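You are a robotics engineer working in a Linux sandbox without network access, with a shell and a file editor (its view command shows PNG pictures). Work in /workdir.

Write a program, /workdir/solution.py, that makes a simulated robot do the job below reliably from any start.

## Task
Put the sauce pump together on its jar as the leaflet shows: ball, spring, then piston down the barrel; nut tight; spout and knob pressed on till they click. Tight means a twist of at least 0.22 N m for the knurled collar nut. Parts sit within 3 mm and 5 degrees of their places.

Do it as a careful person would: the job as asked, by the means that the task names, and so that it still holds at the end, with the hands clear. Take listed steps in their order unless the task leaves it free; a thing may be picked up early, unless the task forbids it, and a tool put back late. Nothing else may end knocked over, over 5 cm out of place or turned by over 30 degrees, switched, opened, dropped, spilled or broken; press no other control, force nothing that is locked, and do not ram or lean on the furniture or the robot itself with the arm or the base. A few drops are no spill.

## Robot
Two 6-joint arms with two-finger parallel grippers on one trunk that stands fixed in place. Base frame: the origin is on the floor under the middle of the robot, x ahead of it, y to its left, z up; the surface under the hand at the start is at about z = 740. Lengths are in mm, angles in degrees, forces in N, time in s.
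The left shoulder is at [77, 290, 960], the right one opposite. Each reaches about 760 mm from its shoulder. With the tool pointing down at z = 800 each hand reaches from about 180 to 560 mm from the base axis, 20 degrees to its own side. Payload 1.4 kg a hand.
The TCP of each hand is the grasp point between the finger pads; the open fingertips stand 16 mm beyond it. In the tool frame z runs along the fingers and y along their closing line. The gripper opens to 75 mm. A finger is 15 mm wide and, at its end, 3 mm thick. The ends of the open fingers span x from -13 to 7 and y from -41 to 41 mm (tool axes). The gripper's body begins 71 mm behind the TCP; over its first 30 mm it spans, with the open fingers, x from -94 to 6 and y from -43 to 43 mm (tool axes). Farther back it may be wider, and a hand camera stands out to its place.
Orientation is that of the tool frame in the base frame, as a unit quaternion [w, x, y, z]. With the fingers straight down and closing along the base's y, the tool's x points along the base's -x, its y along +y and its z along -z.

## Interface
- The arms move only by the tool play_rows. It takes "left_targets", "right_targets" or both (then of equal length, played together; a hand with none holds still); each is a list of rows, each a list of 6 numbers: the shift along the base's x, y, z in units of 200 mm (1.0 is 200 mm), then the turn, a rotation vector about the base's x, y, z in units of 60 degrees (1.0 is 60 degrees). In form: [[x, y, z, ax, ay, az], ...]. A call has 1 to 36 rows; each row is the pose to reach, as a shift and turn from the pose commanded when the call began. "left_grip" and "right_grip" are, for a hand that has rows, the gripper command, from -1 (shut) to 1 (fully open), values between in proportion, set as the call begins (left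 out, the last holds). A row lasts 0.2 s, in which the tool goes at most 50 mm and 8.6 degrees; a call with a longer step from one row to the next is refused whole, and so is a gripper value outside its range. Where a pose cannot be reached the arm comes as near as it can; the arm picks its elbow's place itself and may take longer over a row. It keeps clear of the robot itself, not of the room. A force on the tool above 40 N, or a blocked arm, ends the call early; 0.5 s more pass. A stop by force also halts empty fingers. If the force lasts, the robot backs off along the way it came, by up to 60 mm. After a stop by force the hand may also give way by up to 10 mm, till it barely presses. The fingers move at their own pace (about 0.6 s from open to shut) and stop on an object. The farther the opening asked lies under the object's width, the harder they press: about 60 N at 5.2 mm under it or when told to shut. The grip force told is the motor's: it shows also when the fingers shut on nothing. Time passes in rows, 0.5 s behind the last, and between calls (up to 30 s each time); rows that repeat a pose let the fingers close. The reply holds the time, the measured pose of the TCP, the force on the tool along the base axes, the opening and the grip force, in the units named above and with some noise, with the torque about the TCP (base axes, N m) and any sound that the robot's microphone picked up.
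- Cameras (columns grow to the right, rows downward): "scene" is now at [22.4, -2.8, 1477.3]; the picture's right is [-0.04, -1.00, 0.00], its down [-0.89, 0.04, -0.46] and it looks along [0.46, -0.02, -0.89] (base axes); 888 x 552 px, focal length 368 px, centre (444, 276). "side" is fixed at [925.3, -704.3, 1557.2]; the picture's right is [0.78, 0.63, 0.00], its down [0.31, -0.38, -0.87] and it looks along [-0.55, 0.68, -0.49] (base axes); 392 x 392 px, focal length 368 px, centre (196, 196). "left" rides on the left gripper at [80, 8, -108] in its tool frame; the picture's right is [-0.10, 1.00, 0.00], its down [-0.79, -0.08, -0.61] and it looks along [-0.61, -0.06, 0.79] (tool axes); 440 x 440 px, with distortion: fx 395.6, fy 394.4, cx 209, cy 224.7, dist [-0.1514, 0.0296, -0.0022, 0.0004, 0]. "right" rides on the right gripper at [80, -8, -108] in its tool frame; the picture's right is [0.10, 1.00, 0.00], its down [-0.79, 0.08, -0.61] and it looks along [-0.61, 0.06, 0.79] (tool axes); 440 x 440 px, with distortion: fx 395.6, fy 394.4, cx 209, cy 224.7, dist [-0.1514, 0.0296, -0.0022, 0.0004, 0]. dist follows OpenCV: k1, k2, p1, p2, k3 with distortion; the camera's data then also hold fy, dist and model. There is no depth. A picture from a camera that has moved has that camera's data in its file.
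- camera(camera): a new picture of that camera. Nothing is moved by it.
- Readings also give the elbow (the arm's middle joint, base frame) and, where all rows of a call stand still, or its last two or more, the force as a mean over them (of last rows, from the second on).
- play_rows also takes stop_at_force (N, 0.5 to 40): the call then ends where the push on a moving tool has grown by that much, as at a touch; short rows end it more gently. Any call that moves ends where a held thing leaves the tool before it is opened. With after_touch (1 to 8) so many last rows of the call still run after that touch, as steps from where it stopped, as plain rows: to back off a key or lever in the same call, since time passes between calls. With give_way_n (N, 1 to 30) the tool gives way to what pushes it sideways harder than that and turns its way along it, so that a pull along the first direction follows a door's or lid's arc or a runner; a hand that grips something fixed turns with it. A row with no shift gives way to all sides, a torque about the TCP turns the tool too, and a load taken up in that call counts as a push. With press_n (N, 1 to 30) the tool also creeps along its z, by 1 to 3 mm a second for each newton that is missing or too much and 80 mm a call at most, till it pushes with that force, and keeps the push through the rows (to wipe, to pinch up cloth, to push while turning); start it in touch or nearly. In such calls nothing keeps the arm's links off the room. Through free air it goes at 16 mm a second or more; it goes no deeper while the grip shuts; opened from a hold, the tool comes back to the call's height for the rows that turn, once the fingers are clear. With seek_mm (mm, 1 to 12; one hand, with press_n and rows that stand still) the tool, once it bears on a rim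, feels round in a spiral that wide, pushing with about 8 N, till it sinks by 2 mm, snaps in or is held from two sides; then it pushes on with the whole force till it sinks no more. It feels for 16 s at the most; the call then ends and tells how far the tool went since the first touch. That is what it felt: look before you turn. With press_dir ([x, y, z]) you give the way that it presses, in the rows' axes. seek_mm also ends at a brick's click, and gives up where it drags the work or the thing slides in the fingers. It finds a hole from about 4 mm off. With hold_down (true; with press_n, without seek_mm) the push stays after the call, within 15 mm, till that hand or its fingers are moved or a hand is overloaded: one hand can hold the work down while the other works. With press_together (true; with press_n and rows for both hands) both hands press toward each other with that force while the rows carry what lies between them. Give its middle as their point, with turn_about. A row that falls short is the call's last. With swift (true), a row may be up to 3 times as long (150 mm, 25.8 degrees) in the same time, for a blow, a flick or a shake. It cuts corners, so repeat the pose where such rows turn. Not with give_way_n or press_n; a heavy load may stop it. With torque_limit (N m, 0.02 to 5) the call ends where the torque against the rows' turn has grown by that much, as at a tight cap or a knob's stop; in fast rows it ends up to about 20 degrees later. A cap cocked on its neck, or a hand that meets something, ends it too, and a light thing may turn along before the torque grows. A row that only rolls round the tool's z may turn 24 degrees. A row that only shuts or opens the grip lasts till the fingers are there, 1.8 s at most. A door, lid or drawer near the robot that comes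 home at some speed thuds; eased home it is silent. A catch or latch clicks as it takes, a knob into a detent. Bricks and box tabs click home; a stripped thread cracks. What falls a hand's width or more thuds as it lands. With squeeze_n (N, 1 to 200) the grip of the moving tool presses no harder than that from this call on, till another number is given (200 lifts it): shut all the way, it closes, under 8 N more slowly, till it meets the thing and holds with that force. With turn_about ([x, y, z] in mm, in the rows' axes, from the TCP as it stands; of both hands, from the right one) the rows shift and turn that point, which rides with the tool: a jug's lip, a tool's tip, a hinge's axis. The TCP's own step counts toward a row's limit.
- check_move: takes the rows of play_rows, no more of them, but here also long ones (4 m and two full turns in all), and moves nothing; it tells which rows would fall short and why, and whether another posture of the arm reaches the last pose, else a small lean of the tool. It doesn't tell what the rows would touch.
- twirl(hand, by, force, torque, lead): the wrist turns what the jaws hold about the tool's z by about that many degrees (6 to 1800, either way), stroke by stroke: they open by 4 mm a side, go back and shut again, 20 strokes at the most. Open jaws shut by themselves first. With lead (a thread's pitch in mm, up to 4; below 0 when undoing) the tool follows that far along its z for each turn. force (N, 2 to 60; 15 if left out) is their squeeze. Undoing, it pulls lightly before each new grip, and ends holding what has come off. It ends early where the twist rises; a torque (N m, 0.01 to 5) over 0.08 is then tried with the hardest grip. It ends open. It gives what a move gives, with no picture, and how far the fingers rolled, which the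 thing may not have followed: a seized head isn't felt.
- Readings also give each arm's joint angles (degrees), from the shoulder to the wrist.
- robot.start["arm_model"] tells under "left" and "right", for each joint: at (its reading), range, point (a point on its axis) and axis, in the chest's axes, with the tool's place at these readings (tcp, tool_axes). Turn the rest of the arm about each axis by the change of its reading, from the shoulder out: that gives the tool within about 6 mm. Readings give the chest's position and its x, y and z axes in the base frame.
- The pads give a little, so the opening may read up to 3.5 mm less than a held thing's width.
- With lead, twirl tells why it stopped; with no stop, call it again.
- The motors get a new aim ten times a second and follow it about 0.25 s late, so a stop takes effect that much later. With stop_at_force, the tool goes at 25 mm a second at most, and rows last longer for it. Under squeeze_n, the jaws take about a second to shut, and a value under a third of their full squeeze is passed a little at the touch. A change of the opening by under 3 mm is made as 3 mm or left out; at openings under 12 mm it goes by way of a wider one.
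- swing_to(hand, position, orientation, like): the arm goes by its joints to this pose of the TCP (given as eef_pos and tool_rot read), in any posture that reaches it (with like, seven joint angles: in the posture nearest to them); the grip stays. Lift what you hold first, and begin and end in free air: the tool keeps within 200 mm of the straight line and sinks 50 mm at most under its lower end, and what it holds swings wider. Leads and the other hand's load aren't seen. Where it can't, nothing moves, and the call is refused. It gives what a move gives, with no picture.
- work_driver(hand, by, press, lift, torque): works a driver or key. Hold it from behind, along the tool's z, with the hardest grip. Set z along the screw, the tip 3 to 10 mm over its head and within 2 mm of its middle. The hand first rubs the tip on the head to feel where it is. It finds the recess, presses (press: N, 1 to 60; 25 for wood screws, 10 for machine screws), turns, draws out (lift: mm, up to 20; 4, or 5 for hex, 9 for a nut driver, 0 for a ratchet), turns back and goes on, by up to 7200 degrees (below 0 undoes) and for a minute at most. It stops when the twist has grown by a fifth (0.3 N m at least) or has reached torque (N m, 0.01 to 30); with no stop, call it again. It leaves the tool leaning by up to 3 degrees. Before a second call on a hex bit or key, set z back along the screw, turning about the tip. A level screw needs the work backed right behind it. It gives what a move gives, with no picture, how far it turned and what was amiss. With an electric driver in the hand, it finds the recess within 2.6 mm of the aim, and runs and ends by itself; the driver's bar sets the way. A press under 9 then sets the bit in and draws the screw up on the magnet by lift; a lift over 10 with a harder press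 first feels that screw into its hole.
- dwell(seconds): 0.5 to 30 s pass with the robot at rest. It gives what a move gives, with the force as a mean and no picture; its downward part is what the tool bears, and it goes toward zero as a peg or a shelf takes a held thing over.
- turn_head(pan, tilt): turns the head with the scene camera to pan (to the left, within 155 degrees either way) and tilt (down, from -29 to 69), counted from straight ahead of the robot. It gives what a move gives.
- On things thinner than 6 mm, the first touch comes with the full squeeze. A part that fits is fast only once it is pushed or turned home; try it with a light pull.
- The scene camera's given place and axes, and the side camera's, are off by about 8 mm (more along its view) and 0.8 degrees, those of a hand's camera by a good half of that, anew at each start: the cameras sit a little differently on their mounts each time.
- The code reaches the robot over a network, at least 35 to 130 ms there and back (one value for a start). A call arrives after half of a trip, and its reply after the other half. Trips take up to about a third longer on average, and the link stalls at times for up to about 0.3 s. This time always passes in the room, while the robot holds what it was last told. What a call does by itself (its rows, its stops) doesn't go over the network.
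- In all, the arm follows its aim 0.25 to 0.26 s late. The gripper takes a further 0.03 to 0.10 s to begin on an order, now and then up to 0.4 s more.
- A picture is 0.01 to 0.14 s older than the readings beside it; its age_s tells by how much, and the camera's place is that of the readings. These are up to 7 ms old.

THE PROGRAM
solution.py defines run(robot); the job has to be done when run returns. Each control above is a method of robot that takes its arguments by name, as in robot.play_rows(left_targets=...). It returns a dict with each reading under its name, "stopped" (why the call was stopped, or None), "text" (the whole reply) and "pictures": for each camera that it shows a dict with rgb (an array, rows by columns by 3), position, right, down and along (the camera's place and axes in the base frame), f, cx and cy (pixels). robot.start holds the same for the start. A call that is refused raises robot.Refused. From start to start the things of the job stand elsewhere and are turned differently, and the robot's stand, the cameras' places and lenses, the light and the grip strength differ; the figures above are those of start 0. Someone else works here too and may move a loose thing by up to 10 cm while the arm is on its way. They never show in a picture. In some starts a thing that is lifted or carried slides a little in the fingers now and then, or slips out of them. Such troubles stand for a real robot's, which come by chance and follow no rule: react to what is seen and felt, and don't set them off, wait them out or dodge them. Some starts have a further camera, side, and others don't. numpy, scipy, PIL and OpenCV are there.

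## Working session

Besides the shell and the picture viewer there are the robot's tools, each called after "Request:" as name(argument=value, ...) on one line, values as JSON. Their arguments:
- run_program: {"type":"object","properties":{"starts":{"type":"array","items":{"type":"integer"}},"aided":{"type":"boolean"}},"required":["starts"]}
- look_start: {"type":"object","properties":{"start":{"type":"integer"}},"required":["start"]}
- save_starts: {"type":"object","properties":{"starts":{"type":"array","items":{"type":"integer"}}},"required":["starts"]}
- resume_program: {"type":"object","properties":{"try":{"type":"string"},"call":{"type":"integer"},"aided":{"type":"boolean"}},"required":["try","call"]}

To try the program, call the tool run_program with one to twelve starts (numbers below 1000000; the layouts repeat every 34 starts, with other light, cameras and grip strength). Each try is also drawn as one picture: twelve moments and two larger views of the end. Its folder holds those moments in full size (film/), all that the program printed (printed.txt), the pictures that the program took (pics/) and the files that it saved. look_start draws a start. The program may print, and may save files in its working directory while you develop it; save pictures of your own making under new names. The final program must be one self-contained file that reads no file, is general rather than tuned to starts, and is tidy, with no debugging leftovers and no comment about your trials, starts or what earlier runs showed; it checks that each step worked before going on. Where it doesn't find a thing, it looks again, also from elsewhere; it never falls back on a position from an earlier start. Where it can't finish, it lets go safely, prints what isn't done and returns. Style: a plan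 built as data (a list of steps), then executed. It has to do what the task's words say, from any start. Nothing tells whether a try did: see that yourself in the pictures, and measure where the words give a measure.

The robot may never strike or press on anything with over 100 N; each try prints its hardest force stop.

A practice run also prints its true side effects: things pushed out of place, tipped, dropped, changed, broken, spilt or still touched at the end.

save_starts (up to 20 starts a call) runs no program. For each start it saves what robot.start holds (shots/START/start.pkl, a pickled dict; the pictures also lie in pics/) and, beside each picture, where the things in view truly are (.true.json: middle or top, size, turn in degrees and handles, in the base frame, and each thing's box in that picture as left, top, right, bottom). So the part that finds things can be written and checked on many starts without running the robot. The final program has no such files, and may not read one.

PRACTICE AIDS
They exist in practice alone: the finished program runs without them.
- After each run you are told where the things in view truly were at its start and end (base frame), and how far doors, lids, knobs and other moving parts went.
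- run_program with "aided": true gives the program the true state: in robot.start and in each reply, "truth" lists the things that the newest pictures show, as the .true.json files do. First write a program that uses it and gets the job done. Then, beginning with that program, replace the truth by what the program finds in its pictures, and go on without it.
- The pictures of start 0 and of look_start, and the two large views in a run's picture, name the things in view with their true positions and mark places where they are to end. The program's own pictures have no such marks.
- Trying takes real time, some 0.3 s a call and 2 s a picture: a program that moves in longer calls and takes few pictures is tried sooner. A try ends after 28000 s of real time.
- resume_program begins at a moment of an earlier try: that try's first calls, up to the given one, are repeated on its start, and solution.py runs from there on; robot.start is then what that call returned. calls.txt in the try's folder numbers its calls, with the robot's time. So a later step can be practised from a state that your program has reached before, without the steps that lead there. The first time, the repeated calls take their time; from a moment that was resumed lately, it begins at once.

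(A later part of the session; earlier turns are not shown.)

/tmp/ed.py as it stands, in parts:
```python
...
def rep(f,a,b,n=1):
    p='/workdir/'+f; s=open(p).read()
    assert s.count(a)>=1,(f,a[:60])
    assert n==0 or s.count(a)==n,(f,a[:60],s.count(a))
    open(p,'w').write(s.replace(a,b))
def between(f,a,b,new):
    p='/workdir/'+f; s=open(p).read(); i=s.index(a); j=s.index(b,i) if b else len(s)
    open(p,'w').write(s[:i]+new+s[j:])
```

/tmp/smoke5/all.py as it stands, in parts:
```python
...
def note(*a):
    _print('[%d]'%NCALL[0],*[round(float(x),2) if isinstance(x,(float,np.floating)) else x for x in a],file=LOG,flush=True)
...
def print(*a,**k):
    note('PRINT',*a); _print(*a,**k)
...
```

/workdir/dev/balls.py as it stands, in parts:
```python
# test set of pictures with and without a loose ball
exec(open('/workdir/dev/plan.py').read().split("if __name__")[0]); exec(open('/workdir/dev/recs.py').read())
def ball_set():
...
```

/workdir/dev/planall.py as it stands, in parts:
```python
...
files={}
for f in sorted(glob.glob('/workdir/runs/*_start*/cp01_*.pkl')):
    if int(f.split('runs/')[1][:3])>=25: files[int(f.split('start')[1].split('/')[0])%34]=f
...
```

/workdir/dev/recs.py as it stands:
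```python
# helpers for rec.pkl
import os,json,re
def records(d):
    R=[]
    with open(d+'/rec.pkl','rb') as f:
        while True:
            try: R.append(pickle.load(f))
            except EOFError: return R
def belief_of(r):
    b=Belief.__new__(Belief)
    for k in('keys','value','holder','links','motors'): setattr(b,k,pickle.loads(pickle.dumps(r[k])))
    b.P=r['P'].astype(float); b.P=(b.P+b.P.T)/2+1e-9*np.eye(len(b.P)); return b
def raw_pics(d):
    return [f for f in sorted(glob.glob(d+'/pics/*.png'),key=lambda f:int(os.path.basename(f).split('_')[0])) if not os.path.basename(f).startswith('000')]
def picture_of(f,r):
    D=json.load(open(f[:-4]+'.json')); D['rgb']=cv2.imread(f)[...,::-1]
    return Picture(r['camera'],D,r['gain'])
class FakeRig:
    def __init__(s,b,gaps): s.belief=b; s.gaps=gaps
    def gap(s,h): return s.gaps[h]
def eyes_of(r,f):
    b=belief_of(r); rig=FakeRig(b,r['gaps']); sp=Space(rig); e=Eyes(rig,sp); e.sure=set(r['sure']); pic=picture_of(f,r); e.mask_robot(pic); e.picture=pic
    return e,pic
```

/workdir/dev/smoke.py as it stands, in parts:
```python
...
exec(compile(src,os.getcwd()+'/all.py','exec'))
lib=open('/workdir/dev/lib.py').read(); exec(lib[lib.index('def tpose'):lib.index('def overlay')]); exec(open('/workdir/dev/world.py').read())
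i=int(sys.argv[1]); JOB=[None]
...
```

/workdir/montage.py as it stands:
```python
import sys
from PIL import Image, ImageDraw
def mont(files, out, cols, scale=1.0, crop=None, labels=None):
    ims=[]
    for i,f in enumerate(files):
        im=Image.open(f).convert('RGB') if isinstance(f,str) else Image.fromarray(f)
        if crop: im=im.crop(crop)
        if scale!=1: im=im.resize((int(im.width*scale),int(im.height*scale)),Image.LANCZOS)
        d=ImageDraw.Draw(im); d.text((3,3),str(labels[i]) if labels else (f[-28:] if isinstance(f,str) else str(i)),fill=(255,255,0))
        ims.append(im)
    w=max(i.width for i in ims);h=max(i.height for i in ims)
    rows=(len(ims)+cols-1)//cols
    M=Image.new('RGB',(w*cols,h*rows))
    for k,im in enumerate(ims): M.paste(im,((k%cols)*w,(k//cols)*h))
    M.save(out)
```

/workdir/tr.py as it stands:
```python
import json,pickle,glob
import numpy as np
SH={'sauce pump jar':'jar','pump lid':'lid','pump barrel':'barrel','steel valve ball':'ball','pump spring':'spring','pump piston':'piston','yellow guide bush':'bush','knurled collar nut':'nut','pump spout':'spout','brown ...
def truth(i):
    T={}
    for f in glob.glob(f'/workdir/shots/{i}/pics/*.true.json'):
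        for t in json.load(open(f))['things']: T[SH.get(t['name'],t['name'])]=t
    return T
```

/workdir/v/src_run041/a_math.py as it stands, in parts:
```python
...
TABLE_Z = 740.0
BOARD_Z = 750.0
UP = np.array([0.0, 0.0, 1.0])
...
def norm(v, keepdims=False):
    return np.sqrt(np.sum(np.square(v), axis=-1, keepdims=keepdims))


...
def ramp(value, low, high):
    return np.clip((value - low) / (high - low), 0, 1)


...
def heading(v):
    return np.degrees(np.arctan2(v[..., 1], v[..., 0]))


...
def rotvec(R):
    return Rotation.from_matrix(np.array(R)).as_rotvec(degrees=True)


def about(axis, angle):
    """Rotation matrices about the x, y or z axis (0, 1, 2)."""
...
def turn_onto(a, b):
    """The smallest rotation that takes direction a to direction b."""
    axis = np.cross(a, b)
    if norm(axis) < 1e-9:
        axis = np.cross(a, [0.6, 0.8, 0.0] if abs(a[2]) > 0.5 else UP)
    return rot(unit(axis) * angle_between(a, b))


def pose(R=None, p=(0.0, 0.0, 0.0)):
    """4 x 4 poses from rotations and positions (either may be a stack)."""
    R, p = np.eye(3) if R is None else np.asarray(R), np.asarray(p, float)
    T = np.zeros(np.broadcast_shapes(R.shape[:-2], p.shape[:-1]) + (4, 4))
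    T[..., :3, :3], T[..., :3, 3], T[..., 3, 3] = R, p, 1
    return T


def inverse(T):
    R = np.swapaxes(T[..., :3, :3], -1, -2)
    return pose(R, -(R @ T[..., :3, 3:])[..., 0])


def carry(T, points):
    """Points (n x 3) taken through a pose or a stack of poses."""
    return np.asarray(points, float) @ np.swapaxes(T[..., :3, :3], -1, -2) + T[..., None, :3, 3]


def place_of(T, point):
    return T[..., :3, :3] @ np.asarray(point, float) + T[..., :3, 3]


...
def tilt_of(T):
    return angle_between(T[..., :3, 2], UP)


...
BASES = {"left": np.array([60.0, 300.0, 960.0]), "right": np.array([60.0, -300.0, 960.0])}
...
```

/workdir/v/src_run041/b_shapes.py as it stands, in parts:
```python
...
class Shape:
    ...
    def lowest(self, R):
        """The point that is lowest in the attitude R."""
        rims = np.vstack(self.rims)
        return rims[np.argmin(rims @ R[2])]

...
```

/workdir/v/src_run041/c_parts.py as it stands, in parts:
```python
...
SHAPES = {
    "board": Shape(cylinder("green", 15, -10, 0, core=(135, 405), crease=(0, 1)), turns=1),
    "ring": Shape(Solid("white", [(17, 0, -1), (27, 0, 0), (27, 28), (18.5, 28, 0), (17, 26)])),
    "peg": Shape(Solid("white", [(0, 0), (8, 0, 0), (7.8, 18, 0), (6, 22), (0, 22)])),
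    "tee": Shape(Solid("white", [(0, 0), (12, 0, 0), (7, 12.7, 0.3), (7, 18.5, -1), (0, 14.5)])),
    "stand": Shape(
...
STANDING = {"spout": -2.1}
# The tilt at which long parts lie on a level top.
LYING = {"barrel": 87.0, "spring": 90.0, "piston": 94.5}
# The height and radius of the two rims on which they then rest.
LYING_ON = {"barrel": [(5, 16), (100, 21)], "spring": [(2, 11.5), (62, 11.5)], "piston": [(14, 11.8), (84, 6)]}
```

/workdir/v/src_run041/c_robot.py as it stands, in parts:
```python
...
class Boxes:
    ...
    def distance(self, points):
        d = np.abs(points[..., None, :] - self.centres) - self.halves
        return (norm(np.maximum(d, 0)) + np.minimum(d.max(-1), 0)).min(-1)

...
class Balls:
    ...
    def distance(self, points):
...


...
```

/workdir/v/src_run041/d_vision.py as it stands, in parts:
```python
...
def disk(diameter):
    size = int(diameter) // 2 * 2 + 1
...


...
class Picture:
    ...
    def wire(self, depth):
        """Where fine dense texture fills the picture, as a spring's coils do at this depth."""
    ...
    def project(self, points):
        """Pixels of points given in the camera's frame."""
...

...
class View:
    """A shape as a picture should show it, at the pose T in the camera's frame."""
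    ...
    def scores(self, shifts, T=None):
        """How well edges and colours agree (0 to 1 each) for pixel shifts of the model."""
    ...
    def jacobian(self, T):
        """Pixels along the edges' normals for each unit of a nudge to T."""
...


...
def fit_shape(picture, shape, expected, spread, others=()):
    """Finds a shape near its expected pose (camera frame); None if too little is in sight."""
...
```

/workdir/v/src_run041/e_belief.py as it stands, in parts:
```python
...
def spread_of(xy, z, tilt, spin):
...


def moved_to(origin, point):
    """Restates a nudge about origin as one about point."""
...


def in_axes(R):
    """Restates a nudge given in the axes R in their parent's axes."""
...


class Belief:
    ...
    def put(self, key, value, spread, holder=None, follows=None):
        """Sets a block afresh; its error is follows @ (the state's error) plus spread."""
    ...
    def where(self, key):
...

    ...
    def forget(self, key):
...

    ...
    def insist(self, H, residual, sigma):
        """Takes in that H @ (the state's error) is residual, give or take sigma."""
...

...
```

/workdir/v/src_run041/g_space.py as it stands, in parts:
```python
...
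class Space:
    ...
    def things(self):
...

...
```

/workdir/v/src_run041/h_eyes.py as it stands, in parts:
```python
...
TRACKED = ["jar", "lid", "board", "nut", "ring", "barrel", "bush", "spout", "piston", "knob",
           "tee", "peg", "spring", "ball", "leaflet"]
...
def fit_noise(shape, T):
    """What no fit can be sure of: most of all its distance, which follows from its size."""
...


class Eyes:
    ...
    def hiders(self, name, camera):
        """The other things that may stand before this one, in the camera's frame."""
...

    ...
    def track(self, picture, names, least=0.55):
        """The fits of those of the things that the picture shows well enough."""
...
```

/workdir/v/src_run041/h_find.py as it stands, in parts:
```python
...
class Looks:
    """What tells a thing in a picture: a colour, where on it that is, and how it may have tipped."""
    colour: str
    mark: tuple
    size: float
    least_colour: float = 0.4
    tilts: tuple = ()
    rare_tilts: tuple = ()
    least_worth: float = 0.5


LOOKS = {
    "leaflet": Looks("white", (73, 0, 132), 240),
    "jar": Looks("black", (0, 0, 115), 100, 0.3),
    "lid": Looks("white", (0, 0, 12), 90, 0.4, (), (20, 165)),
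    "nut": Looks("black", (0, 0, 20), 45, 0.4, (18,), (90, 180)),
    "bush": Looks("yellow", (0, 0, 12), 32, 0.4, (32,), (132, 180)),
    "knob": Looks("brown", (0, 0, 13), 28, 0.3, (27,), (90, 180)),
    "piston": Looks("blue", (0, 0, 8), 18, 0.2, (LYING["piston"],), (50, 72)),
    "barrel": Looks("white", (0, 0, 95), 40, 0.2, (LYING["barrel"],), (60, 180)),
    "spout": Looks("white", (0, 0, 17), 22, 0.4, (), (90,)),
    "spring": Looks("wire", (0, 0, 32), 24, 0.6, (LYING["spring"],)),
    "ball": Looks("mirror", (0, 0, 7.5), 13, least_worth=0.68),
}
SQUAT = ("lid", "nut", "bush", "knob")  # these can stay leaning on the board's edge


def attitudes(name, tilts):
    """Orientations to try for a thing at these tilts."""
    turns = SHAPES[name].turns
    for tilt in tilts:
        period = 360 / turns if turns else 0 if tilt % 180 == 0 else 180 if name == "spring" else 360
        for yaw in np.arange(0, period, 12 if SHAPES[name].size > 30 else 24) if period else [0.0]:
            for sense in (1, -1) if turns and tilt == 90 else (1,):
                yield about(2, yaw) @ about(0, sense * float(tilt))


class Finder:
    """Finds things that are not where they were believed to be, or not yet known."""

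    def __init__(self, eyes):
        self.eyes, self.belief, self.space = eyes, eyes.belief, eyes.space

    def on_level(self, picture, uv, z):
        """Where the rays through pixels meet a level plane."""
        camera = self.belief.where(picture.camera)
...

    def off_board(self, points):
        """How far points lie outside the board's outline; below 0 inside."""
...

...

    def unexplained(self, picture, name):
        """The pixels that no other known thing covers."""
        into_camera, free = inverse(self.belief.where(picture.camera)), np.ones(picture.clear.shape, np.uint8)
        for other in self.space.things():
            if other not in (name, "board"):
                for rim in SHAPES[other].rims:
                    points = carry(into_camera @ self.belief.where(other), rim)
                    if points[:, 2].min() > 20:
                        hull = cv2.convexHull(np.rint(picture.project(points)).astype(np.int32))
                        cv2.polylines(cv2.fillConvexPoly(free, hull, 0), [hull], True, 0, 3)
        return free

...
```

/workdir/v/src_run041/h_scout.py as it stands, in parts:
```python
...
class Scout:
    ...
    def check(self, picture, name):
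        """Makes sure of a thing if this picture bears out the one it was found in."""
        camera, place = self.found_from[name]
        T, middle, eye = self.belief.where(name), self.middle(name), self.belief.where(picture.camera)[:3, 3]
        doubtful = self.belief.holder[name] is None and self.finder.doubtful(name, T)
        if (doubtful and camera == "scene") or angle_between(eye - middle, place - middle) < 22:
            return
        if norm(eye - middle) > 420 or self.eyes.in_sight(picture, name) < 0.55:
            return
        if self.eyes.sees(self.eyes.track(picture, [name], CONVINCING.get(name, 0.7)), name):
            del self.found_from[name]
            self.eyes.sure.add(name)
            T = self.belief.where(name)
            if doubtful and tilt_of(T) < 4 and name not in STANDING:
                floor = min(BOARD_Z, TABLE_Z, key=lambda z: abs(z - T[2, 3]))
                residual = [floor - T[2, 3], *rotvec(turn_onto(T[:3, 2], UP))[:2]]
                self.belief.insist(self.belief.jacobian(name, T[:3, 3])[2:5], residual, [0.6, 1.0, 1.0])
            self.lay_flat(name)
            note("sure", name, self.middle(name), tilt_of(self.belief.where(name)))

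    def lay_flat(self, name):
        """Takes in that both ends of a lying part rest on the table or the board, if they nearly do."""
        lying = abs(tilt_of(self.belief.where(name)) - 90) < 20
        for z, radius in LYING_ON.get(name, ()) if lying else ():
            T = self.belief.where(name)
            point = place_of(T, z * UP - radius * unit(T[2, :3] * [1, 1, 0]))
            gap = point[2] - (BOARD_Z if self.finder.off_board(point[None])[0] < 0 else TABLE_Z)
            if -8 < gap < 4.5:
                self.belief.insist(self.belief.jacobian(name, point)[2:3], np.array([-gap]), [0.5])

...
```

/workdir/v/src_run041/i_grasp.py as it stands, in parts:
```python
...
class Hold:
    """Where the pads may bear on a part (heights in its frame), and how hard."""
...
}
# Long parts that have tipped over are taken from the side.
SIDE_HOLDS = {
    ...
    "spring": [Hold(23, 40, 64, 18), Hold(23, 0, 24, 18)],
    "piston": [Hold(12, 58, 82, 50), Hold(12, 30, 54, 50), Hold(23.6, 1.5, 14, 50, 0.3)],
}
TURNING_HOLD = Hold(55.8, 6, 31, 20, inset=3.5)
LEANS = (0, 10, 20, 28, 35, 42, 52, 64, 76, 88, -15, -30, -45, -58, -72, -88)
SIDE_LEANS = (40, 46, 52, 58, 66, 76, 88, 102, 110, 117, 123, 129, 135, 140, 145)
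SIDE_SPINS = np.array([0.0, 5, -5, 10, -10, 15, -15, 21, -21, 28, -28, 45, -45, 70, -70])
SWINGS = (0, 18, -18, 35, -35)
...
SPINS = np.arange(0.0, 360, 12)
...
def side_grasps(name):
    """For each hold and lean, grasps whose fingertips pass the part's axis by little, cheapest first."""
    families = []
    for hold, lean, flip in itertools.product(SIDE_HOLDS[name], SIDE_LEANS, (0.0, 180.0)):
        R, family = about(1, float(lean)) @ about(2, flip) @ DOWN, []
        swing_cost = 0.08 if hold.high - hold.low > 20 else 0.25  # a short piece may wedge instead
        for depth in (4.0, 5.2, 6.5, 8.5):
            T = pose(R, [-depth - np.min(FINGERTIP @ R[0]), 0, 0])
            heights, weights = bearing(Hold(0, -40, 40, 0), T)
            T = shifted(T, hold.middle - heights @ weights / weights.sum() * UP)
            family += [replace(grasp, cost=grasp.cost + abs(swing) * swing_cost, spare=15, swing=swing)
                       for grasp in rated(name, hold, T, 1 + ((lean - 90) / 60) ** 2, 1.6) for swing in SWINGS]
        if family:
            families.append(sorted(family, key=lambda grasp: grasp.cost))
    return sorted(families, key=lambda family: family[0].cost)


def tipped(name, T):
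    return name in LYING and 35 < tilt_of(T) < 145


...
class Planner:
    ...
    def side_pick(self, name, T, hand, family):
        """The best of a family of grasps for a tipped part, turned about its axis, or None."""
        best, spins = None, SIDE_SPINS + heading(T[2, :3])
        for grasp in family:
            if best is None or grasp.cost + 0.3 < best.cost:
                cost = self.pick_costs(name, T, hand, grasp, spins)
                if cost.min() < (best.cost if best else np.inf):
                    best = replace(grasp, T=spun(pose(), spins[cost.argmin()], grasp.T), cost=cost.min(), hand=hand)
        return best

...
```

```bash
cd /workdir && python3 - <<'E'
exec(open('/workdir/dev/ed.py').read())
F='src/h_find.py'
rep(F,'''"lid": Looks("white", (0, 0, 12), 90, 0.4, (), (20, 165)),''','''"lid": Looks("white", (0, 0, 12), 90, 0.4, (), (20, 42), perches=("jar", "ring")),''')
rep(F,'''    least_worth: float = 0.5
''','''    least_worth: float = 0.5
    perches: tuple = ()  # the things on top of which it may have come to lie
''')
rep(F,'''(18,), (90, 180)),''','''(18,), (90, 180), perches=("lid",)),''')
rep(F,'''(32,), (132, 180)),''','''(32,), (LYING["bush"], 180), perches=("lid",)),''')
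rep(F,'''(27,), (90, 180)),''','''(27,), (90, 180), perches=("lid",)),''')
rep(F,'''(50, 72)),''','''(50, 72), perches=("lid",)),''')
rep(F,'''(LYING["spring"],)),''','''(LYING["spring"],), perches=("lid",)),''')
rep(F,'''least_worth=0.68),''','''least_worth=0.68, perches=("lid",)),''')
rep(F,'''SQUAT = ("lid", "nut", "bush", "knob")  # these can stay leaning on the board's edge
''','''SQUAT = ("lid", "nut", "bush", "knob")  # these can stay leaning on the board's edge
TOPS = {"lid": (67, 52, 12), "jar": (65, 50, 120), "ring": (32, 32, 28)}  # half length, half width, height
''')
between(F,'''        for yaw in np.arange(0, period, 12''','''class Finder''','''        yaws = np.arange(0, period, 12 if SHAPES[name].size > 30 else 24) if period else [0.0]
        edges = np.arange(0, 360, 45 if name == "lid" else 180) if turns and tilt else [0]
        for yaw, edge in itertools.product(yaws, edges):
            yield about(2, yaw + edge) @ about(0, float(tilt)) @ about(2, -float(edge))


''')
between(F,'''    def unexplained(self''',None,'''    def top_of(self, perch):
        return place_of(self.belief.where(perch), TOPS[perch][2] * UP)[2]

    def over(self, perch, points):
        """Which points lie over a thing's top."""
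        return np.all(np.abs(carry(inverse(self.belief.where(perch)), points)[..., :2]) < TOPS[perch][:2], -1)

    def perches(self, name):
        return [perch for perch in LOOKS[name].perches
                if perch in self.eyes.sure and tilt_of(self.belief.where(perch)) < 4]

    def floor_under(self, name, point):
        """The height of what a thing rests on at this point."""
        for perch in self.perches(name):
            if point[2] > self.top_of(perch) - 12 and self.over(perch, point[None])[0]:
                return self.top_of(perch)
        return BOARD_Z if self.off_board(point[None])[0] < 0 else TABLE_Z

    def doubtful(self, name, T):
        """Whether a thing at this pose may be leaning by more than one distant look tells."""
        if tilt_of(T) % 180 > 1 or T[2, 3] > BOARD_Z + 18:
            return True
        return name in SQUAT and -7 < self.off_board(T[None, :3, 3])[0] < SHAPES[name].solids[0].reach + 5

    def freedom(self, name, T):
        """How far from a first guess the thing may be."""
        slack = 3 + SHAPES[name].size / 25
        if not self.doubtful(name, T):
            spread = spread_of(slack, 0.1, 0.05, 6)
        elif name in LYING and abs(tilt_of(T) - LYING[name]) < 12:
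            spread = spread_of(slack, 2.5, 3.5, 10)
        else:
            spread = spread_of(slack, 6 if name == "lid" else 2.5, 0.05 if name == "ball" else 10, 10)
        if not SHAPES[name].turns:
            keep = np.eye(6) - np.pad(0.95 * np.outer(T[:3, 2], T[:3, 2]), (3, 0))
            spread = keep @ spread @ keep.T
        lever = moved_to(place_of(T, SHAPES[name].middle), T[:3, 3])
        return lever @ spread @ lever.T

    def find(self, picture, name, near=None):
        """Searches a picture for a thing, if given near a (point, distance); tells whether it is there."""
        looks, worth, T = LOOKS[name], 0.0, None
        for perch in (None, *self.perches(name)):
            search = Search(self, picture, name, perch, near)
            for tilts, handicap in (((0,), 0.0), (looks.tilts, 0.02), (looks.rare_tilts, 0.08)):
                handicap += 0.03 * bool(perch)
                if tilts and worth < 0.9 - 1.5 * handicap:
                    best = search.best_fit(tilts)
                    if best[0] - handicap > worth:
                        worth, T = best[0] - handicap, best[1]
        note("find", name, "%.2f" % worth, T is not None and (T[:3, 3], round(tilt_of(T))))
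        if worth < looks.least_worth:
            return False
        self.belief.put(name, T, self.freedom(name, T) + spread_of(8, 0, 0, 0))
        self.eyes.track(picture, [name])
        return True


class Search:
    """One picture being searched for one thing: on the board and the table, or else on a perch."""

    def __init__(self, finder, picture, name, perch, near):
        self.finder, self.belief, self.picture = finder, finder.belief, picture
        self.name, self.shape, self.looks, self.perch = name, SHAPES[name], LOOKS[name], perch
        self.floors = [finder.top_of(perch)] if perch else [BOARD_Z, TABLE_Z]
        self.into_camera = inverse(self.belief.where(picture.camera))
        self.free = self.unexplained()
        self.seeds = self.find_seeds(near)

    def outline(self, points):
        return cv2.convexHull(np.rint(self.picture.project(points)).astype(np.int32))

    def unexplained(self):
        """The pixels that no other known thing covers."""
        free = np.ones(self.picture.clear.shape, np.uint8)
        for other in set(self.finder.space.things()) - {self.name, "board"}:
            for rim in SHAPES[other].rims:
                rim = carry(self.belief.where(other), rim)
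                points = carry(self.into_camera, rim)
                if points[:, 2].min() > 20 and (not self.perch or rim[:, 2].max() > self.floors[0] + 6):
                    hull = self.outline(points)
                    cv2.polylines(cv2.fillConvexPoly(free, hull, 0), [hull], True, 0, 3)
        return free

    def find_seeds(self, near):
        """Pixels at which the thing's colour gathers and nothing known explains it."""
        picture, looks, step = self.picture, self.looks, 2
        uv = np.stack(np.meshgrid(*[np.arange(0, n, step) for n in picture.size]), -1)
        ground = self.finder.on_level(picture, uv, self.floors[0] + looks.mark[2] / 2)
        depths = carry(self.into_camera, ground)[..., 2]
        wanted = (self.finder.off_board(ground) < (480 if self.name == "leaflet" else 200)) & (ground[..., 0] > 130)
        wanted &= picture.clear[::step, ::step] > depths
        if self.perch:
            wanted &= self.finder.over(self.perch, ground)
        if near is not None:
            wanted &= norm(ground[..., :2] - near[0][:2]) < near[1]
        if not wanted.any():
            return []
        depth = np.percentile(depths[wanted], 30)
        own = picture.wire(depth)[0] if looks.colour == "wire" else picture.colours[looks.colour]
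        width = looks.size * picture.focal[0] / depth / step
        strength = (own * self.free)[::step, ::step].astype(np.float32)
        peaks = cv2.GaussianBlur(strength, (0, 0), 0.35 * width) - 0.9 * cv2.GaussianBlur(strength, (0, 0), width)
        peaks *= wanted
        if not self.perch:
            peaks *= ramp(cv2.GaussianBlur(picture.ground[::step, ::step], (0, 0), width), 0.0, 0.5)
        found, least = [], max(0.015, 0.2 * peaks.max())
        while len(found) < 4 and peaks.max() > least:
            v, u = np.unravel_index(peaks.argmax(), peaks.shape)
            found.append(np.array([u, v]) * step)
            cv2.circle(peaks, (int(u), int(v)), int(0.8 * width + 1), 0, -1)
        return found

    def resting(self, R, uv):
        """The pose in which the thing, so turned, rests with its mark at the pixel."""
        mark, low = R @ self.looks.mark, R @ self.shape.lowest(R)
        if self.perch and self.name == "lid":
            low = low / 3  # a lid that is askew on the jar hangs partly inside it
        for floor in self.floors:
            T = pose(R, self.finder.on_level(self.picture, uv, floor + mark[2] - low[2]) - mark)
            under = T[:3, 3] + (R @ self.shape.middle if tilt_of(T) % 180 < 1 else low)
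            if self.finder.off_board(under[None])[0] < 0:
                break
        return T

    def candidates(self, tilts):
        """Poses (base frame) that explain the picture near the seeds, the likeliest first."""
        found = []
        for uv, R in itertools.product(self.seeds, attitudes(self.name, tilts)):
            view = View(self.picture, self.shape, self.into_camera @ self.resting(R, uv))
            if len(view.rows) < 10:
                continue
            reach = max(0.45 * self.looks.size, 0.3 * self.shape.size) * self.picture.focal[0] / view.depth
            steps = np.unique(np.rint(np.linspace(-reach, reach, 17)))
            shifts = np.array(list(itertools.product(steps, steps)))
            edge, colour = view.scores(shifts)
            score = edge + 0.5 * colour
            found.append((score.max(), self.resting(R, uv + shifts[score.argmax()])))
        return [T for _, T in sorted(found, key=lambda item: -item[0])]

    def stands_out(self, T):
        """What share of the unexplained pixels round the thing's outline show bare board or table."""
        if self.perch or self.name == "leaflet":
            return 1.0
        inside = np.zeros(self.free.shape, np.uint8)
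        for rim in self.shape.rims:
            cv2.fillConvexPoly(inside, self.outline(carry(T, rim)), 1)
        around = cv2.dilate(inside, disk(11)) > cv2.dilate(inside, disk(5))
        around &= (self.free > 0) & (self.picture.clear > 9e3)
        return (self.picture.ground[around].sum() + 3) / (around.sum() + 5)

    def best_fit(self, tilts):
        """(worth, pose) of the best fit that begins at one of these tilts."""
        picture, name, shape, into_camera = self.picture, self.name, self.shape, self.into_camera
        best, others, axes = (0, None), self.finder.eyes.hiders(name, picture.camera), in_axes(into_camera[:3, :3])
        for T in self.candidates(tilts)[:5]:
            H = self.belief.jacobian(picture.camera, T[:3, 3])
            spread = axes @ (self.finder.freedom(name, T) + H @ self.belief.P @ H.T) @ axes.T
            fit = fit_shape(picture, shape, into_camera @ T, spread + fit_noise(shape, into_camera @ T), others)
            if fit and fit.share > 0.3 and fit.colour > self.looks.least_colour:
                worth = (fit.matched + 0.25 * (fit.colour - 1) + 0.2 * min(fit.share - 0.7, 0)
                         + 0.6 * min(self.stands_out(fit.T) - 0.8, 0) - 0.002 * fit.surprise)
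                if worth > best[0]:
                    best = worth, self.settled(T, inverse(into_camera) @ fit.T)
        return best

    def settled(self, guess, fitted):
        """The fitted pose, moved along the line of sight until it rests; the lid's size tells its distance."""
        R = fitted[:3, :3]
        if not self.finder.doubtful(self.name, guess):
            R = turn_onto(R[:, 2], guess[:3, 2]) @ R
        elif self.name == "lid" and self.perch:
            return fitted
        return self.resting(R, self.picture.project(place_of(self.into_camera @ fitted, self.looks.mark)))


''')
S='src/h_scout.py'
rep(S,'''                floor = min(BOARD_Z, TABLE_Z, key=lambda z: abs(z - T[2, 3]))
                residual = [floor - T[2, 3], *rotvec(turn_onto(T[:3, 2], UP))[:2]]
                self.belief.insist(self.belief.jacobian(name, T[:3, 3])[2:5], residual, [0.6, 1.0, 1.0])
''','''                floor = min(BOARD_Z, TABLE_Z, self.finder.floor_under(name, T[:3, 3]), key=lambda z: abs(z - T[2, 3]))
                residual = [floor - T[2, 3], *rotvec(turn_onto(T[:3, 2], UP))[:2]]
                if abs(residual[0]) < (3.5 if name == "lid" and floor > BOARD_Z else 10):
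                    self.belief.insist(self.belief.jacobian(name, T[:3, 3])[2:5], residual, [0.6, 1.0, 1.0])
''')
rep(S,'''            gap = point[2] - (BOARD_Z if self.finder.off_board(point[None])[0] < 0 else TABLE_Z)
''','''            gap = point[2] - self.finder.floor_under(name, point)
''')
rep(S,'rest on the table or the board, if they nearly do','rest on what is under them, if they nearly do')
rep('src/c_parts.py','''# The tilt at which long parts lie on a level top.
LYING = {"barrel": 87.0, "spring": 90.0, "piston": 94.5}
''','''# The tilt at which round parts lie on their side.
LYING = {"barrel": 87.0, "spring": 90.0, "piston": 94.5, "nut": 90.0, "knob": 90.0, "bush": 131.0}
''')
rep('src/c_parts.py','''LYING_ON = {"barrel": [(5, 16), (100, 21)], "spring": [(2, 11.5), (62, 11.5)], "piston": [(14, 11.8), (84, 6)]}
''','''LYING_ON = {"barrel": [(5, 16), (100, 21)], "spring": [(2, 11.5), (62, 11.5)], "piston": [(14, 11.8), (84, 6)],
            "nut": [(0, 27.7), (31, 27.9)], "knob": [(0, 17.7), (14, 17.9)]}
''')
G='src/i_grasp.py'
rep(G,'# Long parts that have tipped over','# Parts that have tipped over')
rep(G,'''Hold(23.6, 1.5, 14, 50, 0.3)],
''','''Hold(23.6, 1.5, 14, 50, 0.3)],
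    "nut": [Hold(55.8, 2, 29, 40)],
    "knob": [Hold(35.8, 1, 14.5, 60)],
    "bush": [Hold(21, 12, 23, 40), Hold(41, 6.5, 11.2, 30, 0.5)],
''')
rep(G,'''        for depth in (4.0, 5.2, 6.5, 8.5):
''','''        depths, swings = ((5.2, 7.0, 9.5, 13.0), [0]) if name in SQUAT else ((4.0, 5.2, 6.5, 8.5), SWINGS)
        for depth in depths:
''')
rep(G,'1.6) for swing in SWINGS]','1.6) for swing in swings]')
rep(G,'return name in LYING and 35 < tilt_of(T) < 145','return name in LYING and tilt_of(T) > 42')
rep(G,'''        best, spins = None, SIDE_SPINS + heading(T[2, :3])
        for grasp in family:
            if best is None or grasp.cost + 0.3 < best.cost:
''','''        best, upside_down = None, tilt_of(T) > 155
        spins = SPINS if upside_down else SIDE_SPINS + heading(T[2, :3])
        for grasp in family:
            if (best is None or grasp.cost + 0.3 < best.cost) and not (upside_down and grasp.swing):
''')
E
grep -n "finder\.\|Finder" src/*.py dev/*.py | grep -v "^src/h_find" | cut -c1-140; cat dev/lib.py
```

```text
src/h_scout.py:14:        self.eyes, self.finder = eyes, Finder(eyes)
src/h_scout.py:24:        found = self.finder.find(picture, name, near)
src/h_scout.py:60:        doubtful = self.belief.holder[name] is None and self.finder.doubtful(name, T)
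src/h_scout.py:70:                floor = min(BOARD_Z, TABLE_Z, self.finder.floor_under(name, T[:3, 3]), key=lambda z: abs(z - T[2, 3]))
src/h_scout.py:83:            gap = point[2] - self.finder.floor_under(name, point)
src/h_scout.py:161:        self.belief.loosen(name, self.finder.freedom(name, T))
src/h_scout.py:228:            if "board" not in self.eyes.sure and self.finder.find_board(picture):
src/h_scout.py:231:                if "board" in self.eyes.sure and name not in self.eyes.sure and self.finder.find(picture, name):
dev/findtest.py:16:    t0=time.time(); R,rig,sp,ey,shoot=setup(i); b=rig.belief; fi=Finder(ey); T=R.T; msg=[]
import glob,pickle,sys,time
sys.path.insert(0,'/workdir')
_src=''.join(open(f).read() for f in sorted(glob.glob('/workdir/src/*.py')))
open('/tmp/all_src.py','w').write(_src)
exec(compile(_src,'/tmp/all_src.py','exec'))
from tr import truth
from montage import mont
np.set_printoptions(precision=2,suppress=True,linewidth=170)
def tpose(n,t):
    """pose of an upright thing from truth"""
    c=np.array(t['centre'],float); y=t['yaw']
    if n=='spout':
        R=about(2,y-90.); return pose(R,[*(c-R@[42,0,0])[:2],762.6])
    if n=='board': return pose(about(2,y+90.),[c[0],c[1],750])
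    if n=='leaflet':
        R=about(2,y+90.); return pose(R,[*(c-R@[95,0,0])[:2],740])
    return pose(about(2,y-90. if n in('jar','lid') else 0.),[c[0],c[1],t['foot_top_z'][0]])
def overlay(pic,items,scale=3,crop=None,gamma=.75):
    im=cv2.resize((255*(pic.rgb/255)**gamma).astype(np.uint8),None,fx=scale,fy=scale,interpolation=cv2.INTER_CUBIC)
    b=cv2.resize((pic.clear<9e3).astype(np.uint8),None,fx=scale,fy=scale,interpolation=cv2.INTER_NEAREST); im[(b>0)&(cv2.erode(b,np.ones((3,3)))==0)]=(0,255,255)
    for view,col in items:
        if len(view.rows)==0: continue
        P_,uv,_=view.lines(view.T)
        for u in uv[pic.shows(uv,P_[:,2])]: cv2.circle(im,tuple(np.rint((u+.5)*scale-.5).astype(int).tolist()),1,col,-1)
    if crop is not None:
        (u,v),r=crop; im=cv2.getRectSubPix(im,(int(2*r*scale),)*2,((u+.5)*scale,(v+.5)*scale))
    return im if pic.camera=='scene' else np.ascontiguousarray(im[::-1,::-1])
```

```bash
cd /workdir && cat > dev/refind.py <<'E'
# refind.py run name firstpic lastpic : run the finder on recorded pictures
exec(open('/workdir/dev/lib.py').read()); exec(open('/workdir/dev/recs.py').read())
def note(*a): pass
d='/workdir/runs/'+sys.argv[1]; name=sys.argv[2]; R=records(d); F=raw_pics(d)
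for r,f in zip(R,F):
    if not int(sys.argv[3])<=r['n']<=int(sys.argv[4]): continue
    e,pic=eyes_of(r,f); b=e.belief
    if name in b.value:
        if b.holder[name] in BASES: continue
        b.forget(name)
    e.sure.discard(name); e.track(pic,[n for n in TRACKED if n in e.sure])
    out=[]
    def note(*a): out.append(a)
    t=time.time(); ok=Finder(e).find(pic,name)
    print(r['n'],r['camera'],out[-1][2],ok and (place_of(b.where(name),SHAPES[name].middle).round(),round(tilt_of(b.where(name)))),'%.1fs'%(time.time()-t),flush=True)
E
for s in 323 325 327; do grep -A6 DROPPED runs/042_start$s/log.txt | grep -o "pic [0-9]*" | tail -3 | tr '\n' ' '; echo; done
(python3 dev/refind.py 042_start323 lid 20 27 > v/a.txt 2>&1 &  python3 dev/refind.py 042_start325 ball 42 56 > v/b.txt 2>&1; wait); cat v/a.txt v/b.txt; python3 dev/refind.py 042_start327 spring 52 64
```

```text
pic 19 pic 20 pic 21 
pic 42 pic 43 pic 44 
pic 50 pic 51 pic 52 
20 scene 0.81 (array([498., 116., 778.]), 22) 4.1s
21 scene 0.82 (array([498., 116., 778.]), 22) 4.2s
22 left 0.86 (array([497., 116., 780.]), 21) 39.4s
23 left 0.70 (array([497., 116., 780.]), 21) 56.4s
24 scene 0.62 (array([495., 113., 786.]), 27) 34.0s
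25 scene 0.82 (array([498., 117., 777.]), 22) 4.3s
26 scene 0.82 (array([498., 116., 778.]), 22) 4.6s
27 left 0.87 (array([496., 116., 780.]), 21) 37.5s
42 scene 0.75 (array([396., -57., 882.]), 0) 0.5s
43 scene 0.82 (array([406., -52., 883.]), 0) 0.5s
44 scene 0.81 (array([406., -52., 882.]), 0) 0.4s
45 right 0.45 False 0.4s
46 right 0.00 False 0.5s
47 right 0.00 False 0.4s
48 left 0.55 False 0.3s
49 left 0.00 False 0.2s
50 right 0.57 False 0.3s
51 right 0.20 False 0.3s
52 right 0.42 False 0.3s
53 left 0.00 False 0.3s
54 left 0.52 False 0.2s
55 left 0.31 False 0.3s
56 right 0.46 False 0.3s
52 scene 0.61 (array([322., 232., 907.]), 26) 2.2s
53 right 0.00 False 3.6s
54 right 0.51 (array([149., -83., 754.]), 96) 3.8s
55 right 0.00 False 3.9s
56 left 0.58 (array([308., 165., 888.]), 89) 10.5s
57 left 0.32 False 11.2s
58 left 0.56 (array([324., 152., 908.]), 5) 25.8s
59 left 0.67 (array([148., 363., 753.]), 89) 9.9s
60 left 0.00 False 1.7s
61 left 0.00 False 2.6s
62 left 0.64 (array([342., 168., 888.]), 97) 9.3s
63 left 0.00 False 3.0s
64 left 0.42 False 2.5s
```

```bash
cd /workdir && ls src dev v | head -100 && wc -l src/*.py && cat build.sh final.py
```

```text
dev:
balls.py
base.py
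bundle.py
camshape.py
classes.py
coil.py
collect.py
colstat.py
e1.py
e2.py
e3.py
ed.py
ekf1.py
entries.py
findtest.py
fingerfit.py
hooks.py
label.py
lib.py
p1.py
p10.py
p11.py
p12.py
p13.py
p14.py
p15.py
p2.py
p3.py
p4.py
p5.py
p6.py
p7.py
p8.py
p9.py
plan.py
planall.py
prof.py
recs.py
refind.py
replay.py
resume.txt
scenedet.py
sfm.py
sfm2.py
sfm3.py
shapefit.py
show.py
slides.py
sm.sh
smoke.py
spoutset.py
stats.py
surv.py
why.py
why2.py
world.py
x1.py

src:
a_math.py
b_shapes.py
c_parts.py
c_robot.py
d_vision.py
e_belief.py
f_rig.py
g_space.py
h_eyes.py
h_find.py
h_scout.py
i_grasp.py
j_hands.py
k_job.py

v:
a.png
a.txt
b.png
b.txt
col.pkl
f0.png
f1.png
f10.png
f11.png
f12.png
f13.png
f14.png
f15.png
f16.png
f17.png
f18.png
f19.png
f2.png
f20.png
f21.png
f22.png
f23.png
f24.png
f25.png
   214 src/a_math.py
   207 src/b_shapes.py
    64 src/c_parts.py
   130 src/c_robot.py
   360 src/d_vision.py
   178 src/e_belief.py
   153 src/f_rig.py
   166 src/g_space.py
   174 src/h_eyes.py
   262 src/h_find.py
   260 src/h_scout.py
   377 src/i_grasp.py
   399 src/j_hands.py
   180 src/k_job.py
  3124 total
#!/bin/bash
# usage: build.sh [extra dev files]
cd /workdir; cat src/*.py "$@" > solution.py
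import glob,re,subprocess,ast
s=''.join(open(f).read() for f in sorted(glob.glob('/workdir/src/*.py')))
s=re.sub(r'(?m)^ *note\(.*\n','',s)
s=re.sub(r'(?ms)^    def off\(self\):.*?\n\n','',s)
s=re.sub(r'\n{4,}','\n\n\n',s).rstrip()+'\n'
ast.parse(s); assert 'note(' not in s and '.off()' not in s
open('/workdir/solution.py','w').write(s)
print(len(s.splitlines()),'lines; longest',max(map(len,s.splitlines())))
```

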